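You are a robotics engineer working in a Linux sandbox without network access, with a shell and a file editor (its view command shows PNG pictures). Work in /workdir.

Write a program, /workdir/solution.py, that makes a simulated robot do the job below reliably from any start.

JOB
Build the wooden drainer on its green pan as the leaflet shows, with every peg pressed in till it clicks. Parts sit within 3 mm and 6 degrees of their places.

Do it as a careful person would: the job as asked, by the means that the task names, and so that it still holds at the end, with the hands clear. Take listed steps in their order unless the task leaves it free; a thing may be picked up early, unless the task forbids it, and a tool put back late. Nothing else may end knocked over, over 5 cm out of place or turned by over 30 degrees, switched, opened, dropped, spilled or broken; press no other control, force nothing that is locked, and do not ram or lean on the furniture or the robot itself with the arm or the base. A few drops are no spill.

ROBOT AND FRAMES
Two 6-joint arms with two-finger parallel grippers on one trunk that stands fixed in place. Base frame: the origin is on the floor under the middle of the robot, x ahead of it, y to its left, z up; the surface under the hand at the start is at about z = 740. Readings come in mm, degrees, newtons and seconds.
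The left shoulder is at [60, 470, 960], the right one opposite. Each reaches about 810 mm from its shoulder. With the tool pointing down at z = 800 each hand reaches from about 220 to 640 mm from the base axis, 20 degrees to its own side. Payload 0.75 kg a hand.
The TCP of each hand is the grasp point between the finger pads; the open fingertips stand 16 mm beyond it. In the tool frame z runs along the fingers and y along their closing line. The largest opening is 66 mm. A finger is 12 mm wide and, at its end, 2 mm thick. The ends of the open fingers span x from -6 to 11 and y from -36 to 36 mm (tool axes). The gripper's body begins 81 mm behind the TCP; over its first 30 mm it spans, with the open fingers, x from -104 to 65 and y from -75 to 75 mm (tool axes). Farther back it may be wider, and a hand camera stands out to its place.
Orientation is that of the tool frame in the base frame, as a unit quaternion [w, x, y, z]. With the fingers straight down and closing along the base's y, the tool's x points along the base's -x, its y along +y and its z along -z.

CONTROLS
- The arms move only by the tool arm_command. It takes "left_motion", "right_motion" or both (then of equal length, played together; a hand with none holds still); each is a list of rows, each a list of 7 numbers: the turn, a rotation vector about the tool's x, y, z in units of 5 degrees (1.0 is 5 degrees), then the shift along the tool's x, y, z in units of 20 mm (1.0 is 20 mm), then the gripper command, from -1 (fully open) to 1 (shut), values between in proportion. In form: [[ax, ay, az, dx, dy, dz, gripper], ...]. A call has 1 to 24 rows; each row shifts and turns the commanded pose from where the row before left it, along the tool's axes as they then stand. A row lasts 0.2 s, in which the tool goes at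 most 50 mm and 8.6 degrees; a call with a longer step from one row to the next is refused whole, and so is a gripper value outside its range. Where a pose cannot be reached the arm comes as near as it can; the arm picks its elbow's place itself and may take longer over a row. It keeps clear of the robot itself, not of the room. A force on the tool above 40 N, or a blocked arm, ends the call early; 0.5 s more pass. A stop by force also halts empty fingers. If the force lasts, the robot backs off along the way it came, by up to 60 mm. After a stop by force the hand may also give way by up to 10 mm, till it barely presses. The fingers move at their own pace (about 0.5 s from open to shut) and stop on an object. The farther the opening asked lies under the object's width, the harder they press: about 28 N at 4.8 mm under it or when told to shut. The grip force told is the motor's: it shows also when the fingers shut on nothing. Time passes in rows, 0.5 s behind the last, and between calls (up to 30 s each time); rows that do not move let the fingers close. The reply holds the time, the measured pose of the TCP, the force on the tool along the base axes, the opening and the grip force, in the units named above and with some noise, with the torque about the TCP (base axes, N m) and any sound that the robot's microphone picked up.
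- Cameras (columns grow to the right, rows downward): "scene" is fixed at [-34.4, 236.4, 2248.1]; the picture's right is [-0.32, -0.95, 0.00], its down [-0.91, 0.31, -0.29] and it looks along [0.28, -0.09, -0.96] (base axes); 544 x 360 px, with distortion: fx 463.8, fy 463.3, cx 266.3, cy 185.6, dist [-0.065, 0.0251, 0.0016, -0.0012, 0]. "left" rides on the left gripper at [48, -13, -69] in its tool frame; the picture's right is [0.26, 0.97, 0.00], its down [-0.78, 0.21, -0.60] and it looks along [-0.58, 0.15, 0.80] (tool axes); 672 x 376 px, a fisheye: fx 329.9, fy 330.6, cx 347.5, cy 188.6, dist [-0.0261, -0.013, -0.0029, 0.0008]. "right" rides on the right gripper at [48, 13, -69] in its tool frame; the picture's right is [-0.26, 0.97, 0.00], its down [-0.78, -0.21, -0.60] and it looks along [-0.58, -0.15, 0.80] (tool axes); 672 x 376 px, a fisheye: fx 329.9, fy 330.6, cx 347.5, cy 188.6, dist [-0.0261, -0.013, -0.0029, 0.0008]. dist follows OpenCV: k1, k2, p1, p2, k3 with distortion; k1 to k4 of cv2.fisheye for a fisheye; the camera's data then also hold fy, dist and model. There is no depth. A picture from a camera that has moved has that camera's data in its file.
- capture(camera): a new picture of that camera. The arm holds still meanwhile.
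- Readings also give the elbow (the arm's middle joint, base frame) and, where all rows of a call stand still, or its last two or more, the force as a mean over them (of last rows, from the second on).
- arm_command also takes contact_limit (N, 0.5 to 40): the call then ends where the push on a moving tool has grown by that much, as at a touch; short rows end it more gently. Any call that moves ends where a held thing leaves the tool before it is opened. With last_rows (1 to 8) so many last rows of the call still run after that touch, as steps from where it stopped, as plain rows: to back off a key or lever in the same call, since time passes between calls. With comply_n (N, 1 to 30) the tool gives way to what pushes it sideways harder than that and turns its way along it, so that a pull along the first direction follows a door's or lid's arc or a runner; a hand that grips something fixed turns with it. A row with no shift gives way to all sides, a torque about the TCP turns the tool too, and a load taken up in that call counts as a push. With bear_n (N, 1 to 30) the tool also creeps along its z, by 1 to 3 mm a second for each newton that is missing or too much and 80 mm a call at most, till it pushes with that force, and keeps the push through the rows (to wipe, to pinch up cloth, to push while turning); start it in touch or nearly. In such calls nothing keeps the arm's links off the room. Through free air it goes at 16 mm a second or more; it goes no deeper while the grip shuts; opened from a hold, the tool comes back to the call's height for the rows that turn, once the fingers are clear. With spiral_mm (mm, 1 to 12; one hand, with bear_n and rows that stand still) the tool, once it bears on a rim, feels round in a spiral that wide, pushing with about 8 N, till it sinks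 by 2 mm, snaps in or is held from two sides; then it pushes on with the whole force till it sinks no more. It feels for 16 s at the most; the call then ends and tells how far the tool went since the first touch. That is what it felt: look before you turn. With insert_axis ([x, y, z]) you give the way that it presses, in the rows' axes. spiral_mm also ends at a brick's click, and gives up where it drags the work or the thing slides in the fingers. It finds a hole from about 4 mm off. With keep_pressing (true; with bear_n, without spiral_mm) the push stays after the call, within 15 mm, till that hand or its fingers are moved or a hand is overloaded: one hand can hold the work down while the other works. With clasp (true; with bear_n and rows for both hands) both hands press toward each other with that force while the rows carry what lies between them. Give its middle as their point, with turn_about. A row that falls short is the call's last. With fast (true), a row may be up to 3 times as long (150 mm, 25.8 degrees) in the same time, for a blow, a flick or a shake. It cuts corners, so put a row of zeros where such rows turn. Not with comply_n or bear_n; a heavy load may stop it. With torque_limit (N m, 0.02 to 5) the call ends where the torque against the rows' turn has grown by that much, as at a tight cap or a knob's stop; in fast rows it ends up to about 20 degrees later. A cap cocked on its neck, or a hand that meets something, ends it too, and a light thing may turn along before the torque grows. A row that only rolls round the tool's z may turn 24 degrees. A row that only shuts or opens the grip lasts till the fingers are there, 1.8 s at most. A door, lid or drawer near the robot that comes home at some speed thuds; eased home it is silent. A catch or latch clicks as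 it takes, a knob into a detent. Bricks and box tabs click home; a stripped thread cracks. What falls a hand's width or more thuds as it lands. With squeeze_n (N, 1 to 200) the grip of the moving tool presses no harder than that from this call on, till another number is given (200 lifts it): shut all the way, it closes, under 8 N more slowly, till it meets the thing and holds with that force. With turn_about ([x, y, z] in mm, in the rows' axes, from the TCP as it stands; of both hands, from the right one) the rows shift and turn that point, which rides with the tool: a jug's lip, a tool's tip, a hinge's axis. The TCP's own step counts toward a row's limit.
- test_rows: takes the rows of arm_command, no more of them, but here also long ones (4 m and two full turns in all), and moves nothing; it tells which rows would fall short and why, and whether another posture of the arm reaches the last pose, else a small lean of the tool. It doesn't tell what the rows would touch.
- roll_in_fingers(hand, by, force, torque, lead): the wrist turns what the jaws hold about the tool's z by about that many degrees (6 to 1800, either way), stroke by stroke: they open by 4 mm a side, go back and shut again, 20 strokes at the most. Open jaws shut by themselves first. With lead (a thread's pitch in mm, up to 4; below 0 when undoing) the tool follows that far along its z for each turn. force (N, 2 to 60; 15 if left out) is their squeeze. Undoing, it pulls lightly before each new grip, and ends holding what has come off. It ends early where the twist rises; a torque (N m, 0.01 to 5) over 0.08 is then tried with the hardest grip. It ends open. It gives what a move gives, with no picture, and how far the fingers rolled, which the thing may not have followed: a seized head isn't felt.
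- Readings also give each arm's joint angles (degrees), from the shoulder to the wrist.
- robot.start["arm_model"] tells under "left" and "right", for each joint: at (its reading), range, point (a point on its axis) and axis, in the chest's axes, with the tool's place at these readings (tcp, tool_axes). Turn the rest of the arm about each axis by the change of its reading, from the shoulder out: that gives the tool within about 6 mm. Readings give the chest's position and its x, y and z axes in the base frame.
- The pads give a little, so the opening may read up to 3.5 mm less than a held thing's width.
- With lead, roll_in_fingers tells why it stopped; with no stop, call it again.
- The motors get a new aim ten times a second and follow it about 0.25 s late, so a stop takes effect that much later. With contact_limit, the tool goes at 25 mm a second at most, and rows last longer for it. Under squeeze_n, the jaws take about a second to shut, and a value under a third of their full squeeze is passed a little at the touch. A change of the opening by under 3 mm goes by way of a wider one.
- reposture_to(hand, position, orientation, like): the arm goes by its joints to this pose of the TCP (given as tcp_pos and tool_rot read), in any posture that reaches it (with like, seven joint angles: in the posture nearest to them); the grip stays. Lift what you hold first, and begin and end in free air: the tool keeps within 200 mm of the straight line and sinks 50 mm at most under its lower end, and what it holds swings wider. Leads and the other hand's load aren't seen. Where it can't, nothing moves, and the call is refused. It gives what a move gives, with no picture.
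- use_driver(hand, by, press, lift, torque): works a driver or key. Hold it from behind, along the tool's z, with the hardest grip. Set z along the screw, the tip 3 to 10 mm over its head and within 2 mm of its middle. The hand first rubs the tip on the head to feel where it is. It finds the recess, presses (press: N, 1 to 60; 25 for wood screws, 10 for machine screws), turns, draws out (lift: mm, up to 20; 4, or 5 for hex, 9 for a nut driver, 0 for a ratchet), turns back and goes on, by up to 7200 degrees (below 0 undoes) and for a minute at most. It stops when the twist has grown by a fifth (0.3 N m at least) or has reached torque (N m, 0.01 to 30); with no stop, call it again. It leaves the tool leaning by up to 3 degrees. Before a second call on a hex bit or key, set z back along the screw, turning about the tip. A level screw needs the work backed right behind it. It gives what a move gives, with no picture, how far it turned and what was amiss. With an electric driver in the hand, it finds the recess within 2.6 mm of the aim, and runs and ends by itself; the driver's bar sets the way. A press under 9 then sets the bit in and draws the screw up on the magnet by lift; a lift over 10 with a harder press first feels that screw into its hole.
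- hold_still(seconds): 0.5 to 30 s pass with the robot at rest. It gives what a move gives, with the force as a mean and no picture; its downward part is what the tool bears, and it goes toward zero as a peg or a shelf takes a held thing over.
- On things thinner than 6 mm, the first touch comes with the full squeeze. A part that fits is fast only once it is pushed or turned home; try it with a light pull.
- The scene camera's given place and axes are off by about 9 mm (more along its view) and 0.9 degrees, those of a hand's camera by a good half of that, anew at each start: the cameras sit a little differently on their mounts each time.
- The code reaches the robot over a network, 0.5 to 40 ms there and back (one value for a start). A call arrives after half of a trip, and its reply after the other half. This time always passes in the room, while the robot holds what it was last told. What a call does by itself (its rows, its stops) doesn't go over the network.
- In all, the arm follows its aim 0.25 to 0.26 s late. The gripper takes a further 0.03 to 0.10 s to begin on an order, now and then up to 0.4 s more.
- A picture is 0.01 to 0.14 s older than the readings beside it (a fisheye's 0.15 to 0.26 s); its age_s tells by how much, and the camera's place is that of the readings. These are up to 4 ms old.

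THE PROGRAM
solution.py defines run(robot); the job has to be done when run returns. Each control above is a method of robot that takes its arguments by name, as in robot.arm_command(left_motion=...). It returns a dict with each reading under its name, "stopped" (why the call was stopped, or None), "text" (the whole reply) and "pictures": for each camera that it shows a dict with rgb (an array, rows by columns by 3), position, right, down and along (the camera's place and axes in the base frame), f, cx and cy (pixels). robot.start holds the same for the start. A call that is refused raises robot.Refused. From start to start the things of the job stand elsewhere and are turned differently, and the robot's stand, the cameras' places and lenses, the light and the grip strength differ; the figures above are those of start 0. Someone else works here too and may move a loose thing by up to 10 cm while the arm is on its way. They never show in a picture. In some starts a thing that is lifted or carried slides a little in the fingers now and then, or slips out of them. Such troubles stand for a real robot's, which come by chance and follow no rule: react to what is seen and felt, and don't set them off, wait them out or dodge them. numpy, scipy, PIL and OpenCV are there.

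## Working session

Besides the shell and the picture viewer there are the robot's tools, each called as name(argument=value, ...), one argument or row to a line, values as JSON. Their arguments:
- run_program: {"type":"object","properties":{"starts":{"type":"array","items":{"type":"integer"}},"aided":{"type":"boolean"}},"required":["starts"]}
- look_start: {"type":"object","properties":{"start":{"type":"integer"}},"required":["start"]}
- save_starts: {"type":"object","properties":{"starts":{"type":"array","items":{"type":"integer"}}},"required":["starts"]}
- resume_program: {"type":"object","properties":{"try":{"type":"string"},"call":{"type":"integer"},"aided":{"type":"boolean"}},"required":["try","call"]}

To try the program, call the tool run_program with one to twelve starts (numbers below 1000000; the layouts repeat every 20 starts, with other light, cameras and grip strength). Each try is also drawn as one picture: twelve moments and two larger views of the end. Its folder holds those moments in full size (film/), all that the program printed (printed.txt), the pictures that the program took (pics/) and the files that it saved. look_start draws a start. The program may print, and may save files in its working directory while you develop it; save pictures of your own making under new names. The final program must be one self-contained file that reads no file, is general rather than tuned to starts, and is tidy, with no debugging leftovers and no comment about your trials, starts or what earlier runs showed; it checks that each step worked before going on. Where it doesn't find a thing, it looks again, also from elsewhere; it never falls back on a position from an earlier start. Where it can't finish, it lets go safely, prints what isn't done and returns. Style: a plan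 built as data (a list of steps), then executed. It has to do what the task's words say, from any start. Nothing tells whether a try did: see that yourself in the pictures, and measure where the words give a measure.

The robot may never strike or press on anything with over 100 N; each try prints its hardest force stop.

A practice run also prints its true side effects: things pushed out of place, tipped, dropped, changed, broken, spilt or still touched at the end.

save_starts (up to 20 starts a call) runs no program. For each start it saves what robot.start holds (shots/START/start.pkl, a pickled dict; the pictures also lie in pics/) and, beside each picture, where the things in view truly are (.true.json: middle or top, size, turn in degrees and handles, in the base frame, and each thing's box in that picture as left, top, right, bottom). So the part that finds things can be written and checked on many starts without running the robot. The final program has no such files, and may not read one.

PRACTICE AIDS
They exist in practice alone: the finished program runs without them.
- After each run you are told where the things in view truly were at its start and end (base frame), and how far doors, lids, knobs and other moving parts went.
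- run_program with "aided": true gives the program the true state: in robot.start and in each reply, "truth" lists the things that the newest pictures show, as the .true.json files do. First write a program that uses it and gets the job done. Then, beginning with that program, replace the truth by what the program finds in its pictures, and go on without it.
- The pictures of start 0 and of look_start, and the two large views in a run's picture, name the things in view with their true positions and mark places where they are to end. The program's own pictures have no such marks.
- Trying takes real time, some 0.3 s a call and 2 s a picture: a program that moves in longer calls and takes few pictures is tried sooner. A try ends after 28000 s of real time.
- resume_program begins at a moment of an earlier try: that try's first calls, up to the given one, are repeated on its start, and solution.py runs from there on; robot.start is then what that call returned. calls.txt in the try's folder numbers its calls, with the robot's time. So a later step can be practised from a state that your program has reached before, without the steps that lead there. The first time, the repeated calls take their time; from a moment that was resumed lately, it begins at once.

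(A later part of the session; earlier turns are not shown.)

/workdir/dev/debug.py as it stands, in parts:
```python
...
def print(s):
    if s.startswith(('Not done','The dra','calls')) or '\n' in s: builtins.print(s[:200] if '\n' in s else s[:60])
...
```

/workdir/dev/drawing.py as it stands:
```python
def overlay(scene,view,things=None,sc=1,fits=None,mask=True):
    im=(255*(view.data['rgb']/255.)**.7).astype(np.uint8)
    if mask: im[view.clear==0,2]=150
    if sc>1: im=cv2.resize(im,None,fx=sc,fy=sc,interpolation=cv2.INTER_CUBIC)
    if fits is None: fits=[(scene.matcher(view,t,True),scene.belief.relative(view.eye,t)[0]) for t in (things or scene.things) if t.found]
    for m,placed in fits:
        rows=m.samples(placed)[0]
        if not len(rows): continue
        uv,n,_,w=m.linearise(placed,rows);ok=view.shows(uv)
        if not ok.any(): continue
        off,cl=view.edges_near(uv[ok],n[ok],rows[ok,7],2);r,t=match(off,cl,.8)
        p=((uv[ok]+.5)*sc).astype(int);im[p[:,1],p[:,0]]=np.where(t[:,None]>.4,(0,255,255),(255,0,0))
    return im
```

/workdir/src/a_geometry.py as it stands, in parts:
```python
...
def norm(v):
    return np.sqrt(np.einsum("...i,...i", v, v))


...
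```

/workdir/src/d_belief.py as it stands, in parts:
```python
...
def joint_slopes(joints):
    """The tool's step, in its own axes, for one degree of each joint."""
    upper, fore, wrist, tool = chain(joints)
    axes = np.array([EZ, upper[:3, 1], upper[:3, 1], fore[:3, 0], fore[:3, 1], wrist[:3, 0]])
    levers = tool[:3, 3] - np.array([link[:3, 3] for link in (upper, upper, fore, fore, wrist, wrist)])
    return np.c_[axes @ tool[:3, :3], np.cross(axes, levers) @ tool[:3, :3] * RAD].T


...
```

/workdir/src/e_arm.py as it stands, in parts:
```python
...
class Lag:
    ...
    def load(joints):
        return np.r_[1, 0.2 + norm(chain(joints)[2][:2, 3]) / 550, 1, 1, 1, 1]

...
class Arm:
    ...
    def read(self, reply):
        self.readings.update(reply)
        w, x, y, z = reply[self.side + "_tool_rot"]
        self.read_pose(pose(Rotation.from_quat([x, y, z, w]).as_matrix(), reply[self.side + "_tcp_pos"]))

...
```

```bash
cd /workdir; cat src/f_fit.py; cat dev/debug.py dev/ed.py
```

```text
# ---------------------------------------------------------------- matching shapes with a picture

Fit = namedtuple("Fit", "placed info pull floor score seen share")


class Matcher:
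    """Fits a rigid group of bodies to a view.

    Bodies are (shape, pose in the group's frame), blockers (shape, pose in the camera's
    frame), and "placed" is always the group's pose in the camera's frame.
    """

    def __init__(self, view, bodies, blockers=()):
        self.view, self.bodies, self.blockers = view, bodies, list(blockers)

    def samples(self, placed):
        """The edge samples that no body hides, and the weight that they have without the blockers."""
        rows = []
        for shape, local in self.bodies:
            edges = shape.edges(inverse(placed @ local)[:3, 3])
            rows.append(np.c_[apply(local, edges[:, :3]), edges[:, 3:6] @ local[:3, :3].T, edges[:, 6:]])
        rows = self.unhidden(np.vstack(rows), placed, [(shape, placed @ local) for shape, local in self.bodies])
        ahead = unit(apply(placed, rows[:, :3]))[:, 2] > 0.4
        return self.unhidden(rows[ahead], placed, self.blockers), rows[:, 6].sum()

    @staticmethod
    def unhidden(rows, placed, blockers):
        for shape, where in blockers:
            back = inverse(where)
            rows = rows[~shape.hides(back[:3, 3], apply(back @ placed, rows[:, :3]))]
        return rows

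    def linearise(self, placed, rows):
        """Pixels, edge normals, the pixels' slopes over a step of the group, and weights."""
        points = apply(placed, rows[:, :3])
        uv = self.view.project(points)
        by_shift = np.stack([self.view.project(points + 0.01 * axis) - uv for axis in placed[:3, :3].T], -1) / 0.01
        tangents = np.einsum("nij,nj->ni", by_shift, rows[:, 3:6])
        slopes = np.concatenate([-by_shift @ skew(rows[:, :3]) * RAD, by_shift], -1)
        return uv, unit(tangents[:, ::-1] * (1, -1)), slopes, rows[:, 6] * np.minimum(norm(tangents) / 4, 1)

    def fit(self, placed, cov):
        """The best fit within the covariance, or None where too little can be seen."""
        rows = self.samples(placed)[0]
        uv, normals, slopes, weights = self.linearise(placed, rows)
        shown = self.view.shows(uv)
        if weights[shown].sum() < 6:
            return None
        vague = np.sqrt(np.einsum("nij,jk,nik->n", slopes[shown], cov, slopes[shown]).mean())
        starts = [np.zeros(6)]
        if vague > 2.5:
            near = weights * (abs(uv - (self.view.width / 2, self.view.height / 2))
                              < np.array([self.view.width, self.view.height]) / 2 + vague).all(1)
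            starts = starts * int(vague < 8) + self.search(uv, normals, slopes, near, cov, vague)
        results = [self.refine(placed, cov, start) for start in starts]
        return max(results, key=lambda result: result[0])[1]

    def search(self, uv, normals, slopes, weights, cov, vague):
        """A few unlike steps that lay the edges on edges of the picture."""
        random = np.random.default_rng(0)
        bins = direction_bins(normals)
        odds = weights / np.sqrt(np.bincount(bins, weights, BINS) + 0.03 * weights.sum())[bins]
        chosen = np.searchsorted(np.cumsum(odds), (np.arange(200) + 0.5) / 200 * odds.sum())
        root = np.linalg.cholesky(cov)
        moves = (slopes[chosen] @ root).reshape(-1, 6).T
        tries = random.normal(size=(int(np.clip(20 * vague ** 2, 600, 5000)), 6)) * 1.2
        for reach in [r for r in (8, 4) if r < vague] + [2, 2]:
            spots = uv[chosen] + (tries @ moves).reshape(len(tries), -1, 2)
            scores = self.view.edge_map(reach)[(bins[chosen],) + self.view.pixels(spots)].mean(1)
            best = tries[np.argsort(0.002 * norm(tries) ** 2 - scores)[:30]]
            scatter = np.linalg.cholesky(np.linalg.inv(moves @ moves.T / 200 / (0.4 * reach) ** 2 + 4 * np.eye(6)))
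            tries = np.vstack([best, np.repeat(best, 30, 0) + random.normal(size=(900, 6)) @ scatter.T])
        kept = []
        for one in best:
            if all(abs((one - other) @ moves).max() > 5 for other in kept):
                kept.append(one)
        return [root @ one for one in kept[:2]]

    def refine(self, expected, cov, step):
        prior = np.linalg.inv(cov)
        for reach, blur, afresh in ((6, 2.5, True), (4, 1.3, False), (2, 0.8, True)):
            placed = expected @ stepped(step)
            if afresh:
                rows, whole = self.samples(placed)
                rows = rows[self.view.shows(self.view.project(apply(placed, rows[:, :3])))]
                if len(rows) < 6:
                    return -np.inf, None
            uv, normals, slopes, weights = self.linearise(placed, rows)
            slopes = np.einsum("ni,nij->nj", normals, slopes)
            offsets, clear = self.view.edges_near(uv, normals, rows[:, 7], reach)
            change = np.zeros(6)
            for _ in range(6):
                miss, trust = match(offsets - (slopes @ change)[:, None], clear, blur)
                weighted = slopes.T * (trust * weights / (2 * blur) ** 2)
                info = weighted @ slopes
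                pull = weighted @ miss + info @ (step + change)
                change = np.linalg.solve(info + prior, pull) - step
            step = step_of(stepped(step) @ stepped(change))
        placed = expected @ stepped(step)
        fit = Fit(placed, info, pull - info @ np.linalg.solve(info + prior, pull),
                  self.floor(placed, rows, uv, normals, trust * weights + 1e-9),
                  self.score(rows, weights, trust), weights.sum(), rows[:, 6].sum() / whole)
        return fit.score * min(1, fit.seen / 20) - 0.003 * step @ prior @ step, fit

    @staticmethod
    def score(rows, weights, trust):
        """The share of edges borne out, with extra weight on those across the weakest axis."""
        across = weights[:, None] * (1 - unit(rows[:, 3:6]) ** 2)
        overall = trust @ weights / weights.sum()
        return np.sqrt(overall * ((trust @ across + 2 * overall) / (across.sum(0) + 2)).min())

    def tint_match(self, placed):
        """From 0.6 to 1, how well the colour of the first body suits it."""
        shape, local = self.bodies[0]
        uv = self.view.project(apply(placed @ local, shape.core()))
        uv = uv[self.view.shows(uv)]
        if shape.tint is None or not len(uv):
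            return 1.0
        tint = np.median(np.log(self.view.colours(uv[None])[0].clip(0) + 3) @ [[1, 1], [0, -2], [-1, 1]], 0)
        return max(0.6, 1 - abs(tint - np.clip(tint, *shape.tint)) @ (1, 2))

    def floor(self, placed, rows, uv, normals, weights):
        """The error of a fit that more samples would not lessen."""
        middle = np.average(rows[:, :3], 0, weights)
        ray = middle - inverse(placed)[:3, 3]
        extent = np.sqrt(np.average((normals * (uv - np.average(uv, 0, weights))).sum(1) ** 2, 0, weights))
        cov = np.diag(np.repeat([0.1 + 6 / (extent + 5), 0.1 + norm(ray) / 1500], 3) ** 2)
        edge_error = 1.2 if self.bodies[0][0].round else 0.25
        cov[3:, 3:] += np.outer(ray, ray) * (0.002 + edge_error / (extent + 1)) ** 2
        return adjoint(at(*middle)) @ cov @ adjoint(at(*middle)).T


def template(bodies, rest, count=80):
    """Points and headings of the top edges of a resting group, with the rarer headings favoured."""
    rows = []
    for shape, local in bodies:
        where = rest @ local
        edges = shape.edges(apply(inverse(where), where[:3, 3] + 1e4 * EZ))
        points, tangents = apply(where, edges[:, :3]), unit(edges[:, 3:6] @ where[:3, :3].T)
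        top = points[:, 2].max(initial=0)
        keep = (points[:, 2] > top - 4) & (abs(tangents[:, 2]) < 0.5)
        rows.append(np.c_[points[:, :2], np.full(len(points), round(top)), heading(tangents), edges[:, 6]][keep])
    rows = np.vstack(rows)
    sector = np.round(rows[:, 3] / 90).astype(int) % 2
    odds = np.cumsum(rows[:, 4] / np.sqrt(np.bincount(sector, rows[:, 4])[sector]))
    rows = rows[np.searchsorted(odds, (np.arange(count) + 0.5) / count * odds[-1])]
    return rows[:, :3], rows[:, 3]


def proposals(view, bodies, rest, yaws, low, high, count=40):
    """Poses, between the corners low and high, at which the top edges of the resting group show best."""
    cell, headings = 3.0, 12
    camera, edge_map = view.eye.world(), view.edge_map(3 if view.fisheye else 1)
    points, directions = template(bodies, rest)
    rim = int(norm(points[:, :2]).max() / cell) + 2
    nx, ny = ((np.asarray(high) - low) / cell).astype(int) + 1
    x, y = np.meshgrid(low[0] + cell * np.arange(-rim, nx + rim), low[1] + cell * np.arange(-rim, ny + rim), indexing="ij")
    layers = {}
    for z in set(points[:, 2]):
        ground = apply(inverse(camera), np.stack([x, y, np.full_like(x, z)], -1))
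        uv = view.project(ground)
        by_x, by_y = ((view.project(ground + camera[axis, :3]) - uv).astype(np.float32) for axis in (0, 1))
        pixels = view.pixels(uv)
        for k, a in enumerate(np.arange(headings) * np.pi / headings):
            across = (direction_bins(by_x * float(np.cos(a)) + by_y * float(np.sin(a))) + BINS // 2) % BINS
            layers[z, k] = edge_map[(across,) + pixels]
    scores = np.zeros((len(yaws), nx, ny), np.float32)
    for total, yaw in zip(scores, yaws):
        cells = np.round(points @ rz(yaw)[:2].T / cell).astype(int) + rim
        for (i, j), z, k in zip(cells, points[:, 2], np.round((directions + yaw) * headings / 180) % headings):
            total += layers[z, k][i:i + nx, j:j + ny]
    best, found = scores.max(0), []
    for _ in range(count):
        i, j = np.unravel_index(best.argmax(), best.shape)
        found.append(pose(rz(yaws[scores[:, i, j].argmax()]), (low[0] + cell * i, low[1] + cell * j, 0)) @ rest)
        best[max(i - 5, 0):i + 6, max(j - 5, 0):j + 6] = -np.inf
    return found
# ---- dev only
import pickle,time,os,traceback
np.set_printoptions(suppress=True,precision=2,linewidth=200)
exec(open('/workdir/dev/state.py').read())
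class DBG: n=0;pic=0;t=0;scene=None;view=None;depth=0;f=None
def log(*a):
    if DBG.f is None: DBG.f=open('log.txt','w');os.makedirs('ov',exist_ok=True)
    builtins.print(f'[{DBG.n}]',*a,file=DBG.f,flush=True)
def flush_view():
    if DBG.view is not None:
        rec,k=DBG.view;DBG.view=None;pickle.dump((*rec,dump_state(DBG.scene)),open(f'ov/{k}.pkl','wb'))
class Spy:
    def __init__(s,r): s.r=r;s.start=r.start;s.Refused=r.Refused
    def __getattr__(s,name):
        def f(**k):
            flush_view();DBG.n+=1;r=getattr(s.r,name)(**k);DBG.last=r
            if 'time_s' in r:
                DBG.t=r['time_s']
                extra=[l for l in r['text'].split('\n') if not l.startswith(('left_','right_','chest','time_s','left joints','right joints'))]
                if extra: log('  say',' | '.join(extra)[:300])
            return r
        return f
def _wrap(cls,name,fn):
    old=getattr(cls,name)
    if isinstance(vars(cls).get(name),staticmethod): old=(lambda o:lambda s,*a,**k:o(*a,**k))(old)
    setattr(cls,name,lambda *a,**k:fn(old,*a,**k))
def _init(old,s,r): DBG.scene=s;old(s,r)
_wrap(Scene,'__init__',_init)
def _cap(old,s,arm=None):
    v=old(s,arm);DBG.view=((dump_state(s),arm and arm.side,dict(v.data,rgb=None)),DBG.n);return v
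_wrap(Scene,'capture',_cap)
def _fit(old,m,*a,**k): DBG.fit=old(m,*a,**k);return DBG.fit
_wrap(Matcher,'fit',_fit)
def _track(old,s,v,t,*a,**k):
    p,_,c=s.belief.relative(v.eye,t);r=old(s,v,t,*a,**k);f=DBG.fit;pv=t.pivot
    log('   trk','LRS'[[s.left.eye,s.right.eye,s.overhead].index(v.eye)],t.name,r,*([f'sc{f.score:.2f} n{f.seen:.0f} sh{f.share:.2f}',step_of(inverse(p@pv)@f.placed@pv).round(1)] if f else []));return r
_wrap(Scene,'track',_track)
def _sight(old,s,v,*a):
    for t,f in old(s,v,*a):
        W=v.eye.world()@f.placed;log('   saw',t.name,f'sc{f.score:.2f} sh{f.share:.2f}',W[:3,3].round(),round(heading(W[:3,0])),round(angle_between(W[:3,2],EZ)));yield t,f
_wrap(Scene,'sightings',_sight)
def _follow(old,a,path,pace=1.0,force=None,**k):
    q0=a.joints;c0=a.commanded;r=old(a,path,pace,force,**k);T,G=chain(a.joints)[-1],chain(path[-1])[-1]
    log('   mov',a.side[0],a.tool.world()[:3,3].round(),'err',(T-G)[:3,3].round(1),f'{norm(turn_of(inverse(G)@T)):.1f}deg',*(['q',a.joints.round()] if abs(q0-a.joints).max()>15 else []),*(['F',np.array(force),r[a.side+'_contact_force']] if force is not None else []));return r
_wrap(Arm,'follow',_follow)
MOVES=[]
def _learn(old,l,*a): MOVES.append((l is DBG.scene.right.lag,DBG.n,*[np.array(x) for x in a],l.lead(a[0],a[2])));return old(l,*a)
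_wrap(Lag,'learn',_learn)
def _tr(old,s,*a): log('TROUBLE',*a);old(s,*a)
_wrap(Trouble,'__init__',_tr)
def _nm(x):
    if isinstance(x,(list,)) and len(x)<9: return ','.join(map(_nm,x))
    return getattr(x,'name',None) or getattr(x,'side',None) or (f'{x:.1f}' if isinstance(x,(int,float)) else '')
def trace(cls,names):
    for n in names.split():
        if hasattr(cls,n):
            def f(old,s,*a,_n=n,**k):
                log(_n,*map(_nm,a),f't={DBG.t:.0f}');r=old(s,*a,**k)
                if isinstance(r,(bool,np.bool_,np.ndarray,float)): log(_n,'->',r)
                return r
            _wrap(cls,n,f)
trace(Scout,'find study');trace(Worker,'pick seize hand_over place aim sink wiggle press release check spot_for slide_pan set_down push_home');trace(Builder,'recover')
def _gaps(old,s):
    if DBG.gap!=(DBG.n,s): DBG.gap=(DBG.n,s);log('miss ->',s.miss())
    return old(s)
DBG.gap=None;_wrap(Seat,'gaps',_gaps)
def _co(old,s,step):
    if 'within' not in step.title: log('STEP',step.title.replace('fit the ','').replace(' of the','').replace(' rail',''))
    return old(s,step)
_wrap(Builder,'carry_out',_co)
def _grip(old,a,o):
    r=old(a,o)
    if o==0: log('   width',a.width,r[a.side+'_grip_force'])
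    return r
_wrap(Arm,'grip',_grip)
import builtins
def print(s):
    if s.startswith(('Not done','The dra','calls')) or '\n' in s: builtins.print(s[:200] if '\n' in s else s[:60])
_run=globals().get('run')
def run(robot):
    t0=time.time()
    try: (globals().get('experiment') or _run)(Spy(robot))
    except BaseException: log(traceback.format_exc());print(traceback.format_exc()[-200:])
    pickle.dump(MOVES,open('moves.pkl','wb'))
    flush_view();print(f'calls {DBG.n} sim {DBG.t:.0f}s real {time.time()-t0:.0f}s cpu {time.process_time():.0f}s')
def sub(f,a,b):
    import glob
    f=glob.glob(f'/workdir/src/{f}_*.py')[0] if len(f)==1 else f
    s=open(f).read();assert s.count(a)==1,(f,s.count(a),a);open(f,'w').write(s.replace(a,b))
def redef(f,name,text):
    """replace a whole def (method or function) by text"""
    import glob,ast
    f=glob.glob(f'/workdir/src/{f}_*.py')[0];s=open(f).read();L=s.split('\n')
    ns=[n for n in ast.walk(ast.parse(s)) if isinstance(n,ast.FunctionDef) and n.name==name];assert len(ns)==1,(name,len(ns));n=ns[0]
    a=min([n.lineno]+[d.lineno for d in n.decorator_list])-1
    new=text.strip('\n').split('\n') if text else []
    L[a:n.end_lineno+(0 if text else 1+(n.col_offset==0))]=new;open(f,'w').write('\n'.join(L))
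def _soft(f):
    def g(*a):
        try: f(*a)
        except AssertionError as e:
            import pickle;pickle.dump(a,open('/tmp/failed_edit.pkl','wb'));print('EDIT FAILED',str(e)[:200])
    return g
sub,redef=_soft(sub),_soft(redef)
```

```bash
cd /workdir; export OMP_NUM_THREADS=1 OPENBLAS_NUM_THREADS=1; grep -n "holes\|class Shape\|self.round\|^ENTRY" src/b_shapes.py | head -20; ls runs 2>/dev/null | head -3; ls -d */; cat > /tmp/d2.py <<'E'
exec(open('/workdir/dev/lib.py').read())
import pickle,glob
for p in sorted(glob.glob('/workdir/*/017_*/moves.pkl')):
    M=pickle.load(open(p,'rb'));out=[]
    for right,n,j,aim,sense,run,lead in M:
        inn=(j-aim+lead)*(run>0.1)
        out.append((n,norm(run),norm(joint_slopes(j)[3:]@inn),abs(inn).max()))
    o=np.array(out)[6:];L=o[:,1]>25
    print(p.split('/')[-2],'long',np.percentile(o[L,2],[50,90,99,100]).round(1),'short',np.percentile(o[~L,2],[50,90,99,100]).round(1),'deg',np.percentile(o[:,3],[50,99,100]).round(1))
E
python /tmp/d2.py
```

```text
6:class Shape:
11:        self.boxes, self.round, self.holes, self.corner = [], False, (), 0.0
52:        if self.round:
83:        if self.round:
152:def bar_shape(name, size, tint, notches, notch_width, notch_depth, notch_side, holes=()):
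165:    shape.holes = holes
166:    for hole in holes:
216:ENTRY = {BEARER: 6.0, PLATE_RAIL: BEARER_NOTCH + RAIL_NOTCH, GLASS_RAIL: BEARER_NOTCH + RAIL_NOTCH,
015_start0
015_start10
015_start6
bak/
data/
dev/
pics/
runs/
shots/
src/
start0/
view/
017_start41 long [ 2.7  6.9 10.4 11.6] short [ 1.6  3.8  8.6 11.9] deg [0.5 1.3 2.1]
017_start42 long [ 2.8  7.2 15.9 22. ] short [ 1.6  3.8  9.1 13.4] deg [0.4 1.5 2.3]
017_start44 long [ 2.3  5.8 10.5 13.2] short [2.  4.7 7.  7.7] deg [0.4 1.3 1.3]
017_start46 long [ 2.2  5.   8.6 12.5] short [1.5 3.8 6.8 7.4] deg [0.5 1.1 1.8]
017_start51 long [ 2.5  6.1 11.4 13.8] short [1.7 4.  7.3 8.2] deg [0.5 1.2 2.3]
017_start54 long [ 3.3  7.9 17.7 41.9] short [ 2.1  4.6  9.3 10.7] deg [ 0.5  3.  17.6]
017_start57 long [ 2.6  5.7 11.7 16. ] short [ 1.7  4.6  9.2 10.7] deg [0.5 1.3 1.8]
017_start59 long [ 2.5  5.5  8.  10.1] short [1.4 3.7 5.6 8.1] deg [0.4 1.3 1.8]
```

```bash
cd /workdir; sed -n 6,12p src/b_shapes.py; sed -n 152,172p src/b_shapes.py; sed -n 204,221p src/b_shapes.py; cat dev/fake.py | head -70
```

```text
class Shape:
    """A body as sampled edges, to match with pictures, and as solids, to hide things."""

    def __init__(self, name, size, tint=None):
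        self.name, self.half, self.tint = name, np.array(size) / 2, tint
        self.boxes, self.round, self.holes, self.corner = [], False, (), 0.0
        self.samples, self.bulk = np.zeros((0, 8)), [(-self.half, self.half)]
def bar_shape(name, size, tint, notches, notch_width, notch_depth, notch_side, holes=()):
    shape = Shape(name, size, tint)
    x, y, z = shape.half * (1, 1, notch_side)
    bed = z - notch_side * notch_depth
    profile, ends = [(x, z), (x, -z), (-x, -z), (-x, z)], [-x]
    for middle in notches:
        a, b = middle - notch_width / 2, middle + notch_width / 2
        profile += [(a, z), (a, bed), (b, bed), (b, z)]
        ends += [a, b]
    shape.prism(profile, -y, y)
    shape.solid((-x, -y, -z), (x, y, bed))
    for a, b in zip(ends[::2], ends[1::2] + [x]):
        shape.solid((a, -y, -z), (b, y, z))
    shape.holes = holes
    for hole in holes:
        shape.ring(hole, 0, abs(z), 6.2, 2, 1)
    return shape


def pot_shape():
    shape = Shape("pot", (110, 56, 85), CREAM)
    shape = Shape(name, np.multiply(half, 2))
    shape.solid(-shape.half, shape.half)
    return shape


PAN, POT, DIVIDER, STAND = pan_shape(), pot_shape(), divider_shape(), block((70, 115, 14), "peg stand")
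BEARER = bar_shape("bearer", (176, 18, 26), LIGHT_WOOD, (-RAIL_PITCH, 0, RAIL_PITCH), 21, BEARER_NOTCH, 1)
PLATE_RAIL = bar_shape("plate rail", (250, 20, 24), LIGHT_WOOD, (-95, 95), 19, RAIL_NOTCH, -1, (-72, -36, 0, 36, 72))
GLASS_RAIL = bar_shape("glass rail", (250, 20, 24), DARK_WOOD, (-95, 95), 19, RAIL_NOTCH, -1, (-72, 0, 72))
SHORT_PEG, TALL_PEG = peg_shape("short peg", 76, LIGHT_WOOD), peg_shape("tall peg", 125, DARK_WOOD)

# How far above its place a part first meets what holds it.
ENTRY = {BEARER: 6.0, PLATE_RAIL: BEARER_NOTCH + RAIL_NOTCH, GLASS_RAIL: BEARER_NOTCH + RAIL_NOTCH,
         SHORT_PEG: HOLE_DEPTH, TALL_PEG: HOLE_DEPTH, POT: 6.0, DIVIDER: 2 * POT.half[2] - POT_WALL}

ON_STAND = ([(SHORT_PEG, at(x, 46 * k, SHORT_PEG.half[2])) for x in (-48, 0) for k in range(2, -3, -1)]
            + [(TALL_PEG, at(48, 46 * k, TALL_PEG.half[2])) for k in range(2, -1, -1)]
            + [(DIVIDER, pose(rz(-90), (157, 62, DIVIDER.half[2])))])
# perfect world without vision: tests logic and planning
exec(open('/workdir/dev/lib.py').read())
class Fake:
    class Refused(Exception): pass
    def __init__(s,n):
        s.n=n;s.start=pickle.load(open(f'/workdir/shots/{n}/start.pkl','rb'));s.T={};s.w={};s.hold={};s.calls=0;s.t=0;s.minroom=99
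        for k in SHOULDERS:
            w,x,y,z=s.start[k+'_tool_rot'];s.T[k]=pose(Rotation.from_quat([x,y,z,w]).as_matrix(),s.start[k+'_tcp_pos']);s.w[k]=66;s.hold[k]=0
    def arm_command(s,**kw):
        s.calls+=1
        for k in SHOULDERS:
            for r in kw.get(k+'_motion',[]):
                assert norm(np.array(r[:3]))*5<8.6 and norm(np.array(r[3:6]))*20<50 and abs(r[6])<=1
                s.T[k]=s.T[k]@stepped(np.array(r[:6])*(5,5,5,20,20,20));o=(1-r[6])*33;s.w[k]=max(o,s.hold[k]);s.t+=.2
                s.minroom=min(s.minroom,joint_room(joints_for(shifted(s.T[k],-np.array(SHOULDERS[k])))))
        s.t+=.5;r={'stopped':None,'text':'click','time_s':s.t}
        for k in SHOULDERS:
            r[k+'_tool_rot']=np.roll(Rotation.from_matrix(s.T[k][:3,:3]).as_quat(),1);r[k+'_tcp_pos']=s.T[k][:3,3];r[k+'_gripper_width']=s.w[k]
        return r
FRICTION[:]=1e-6;STIFFNESS[:]=1e12
Lag.learn=lambda *a:pose()
def _cap(S,arm=None): S.robot.calls+=1;v=Obj();v.eye=arm.eye if arm else S.overhead;return v
Scene.capture=_cap;Scene.track=lambda *a,**k:True
def _survey(W):
    S=W.scene
    for n in('pan','peg stand','pot','bearer','plate rail','glass rail'):
        for t,(c,y,tl) in zip([t for t in S.things if t.name==n],true_of(S.robot.n,n)): t.local=pose(rz(y)@rx(90*(tl>45)),c)
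    for t in S.things: t.found=True
    for a in S.arms: W.park(a)
def _find(W,things):
    if not W.scene.stand.found: _survey(W)
Scout.find=_find;Scout.study=lambda *a:0
_sl=Worker.slide_pan
def _slide(W,d): OUT.append(f'slide{d:.0f} ');return _sl(W,d)
Worker.slide_pan=_slide
_sz=Worker.seize
def _seize(W,arm,thing,grasp,*a): W.scene.robot.hold[arm.side]=grasp.width;OUT.append(arm.side[0]);return _sz(W,arm,thing,grasp,*a)
Worker.seize=_seize
_rl=Worker.release
def _rel(W,arm,*a): OUT.append(f'{angle_between(arm.tool.world()[:3,2],-EZ):.0f} ');W.scene.robot.hold[arm.side]=0;return _rl(arm,*a)
Worker.release=_rel
OUT=[]
_vt=Planner.vantage
def _van(P,*a,**k): r=_vt(P,*a,**k);OUT.append(f'({r[0]:.0f})'*int(r[0]>4.5));return r
Planner.vantage=_van
def _tr(s,*a): OUT.append(f'<{a[0]}>' if f'<{a[0]}>' not in OUT else '!');Exception.__init__(s,*a)
Trouble.__init__=_tr
def log(*a): pass
def dump_state(S): return 0
class DBG: n=0
def job(n):
    import traceback,io,contextlib
    OUT.clear();r=Fake(n);t0=time.process_time();os.chdir('/tmp');b=io.StringIO()
    try:
        with contextlib.redirect_stdout(b): (globals().get('experiment') or run)(r)
    except Trouble: pass
    except Exception: OUT.append(traceback.format_exc(-1)[-300:])
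    return f'{n} cpu{time.process_time()-t0:.0f} t{r.t:.0f} c{r.calls} room{r.minroom:.0f} '+''.join(OUT)[:900]
if __name__=='__main__':
    from multiprocessing import Pool
    A=sys.argv[1:]
    if A and not A[0].isdigit(): exec(open(f'/workdir/dev/{A.pop(0)}.py').read())
    print('\n'.join(Pool(2).map(job,list(map(int,A)) or range(20),1)))
```

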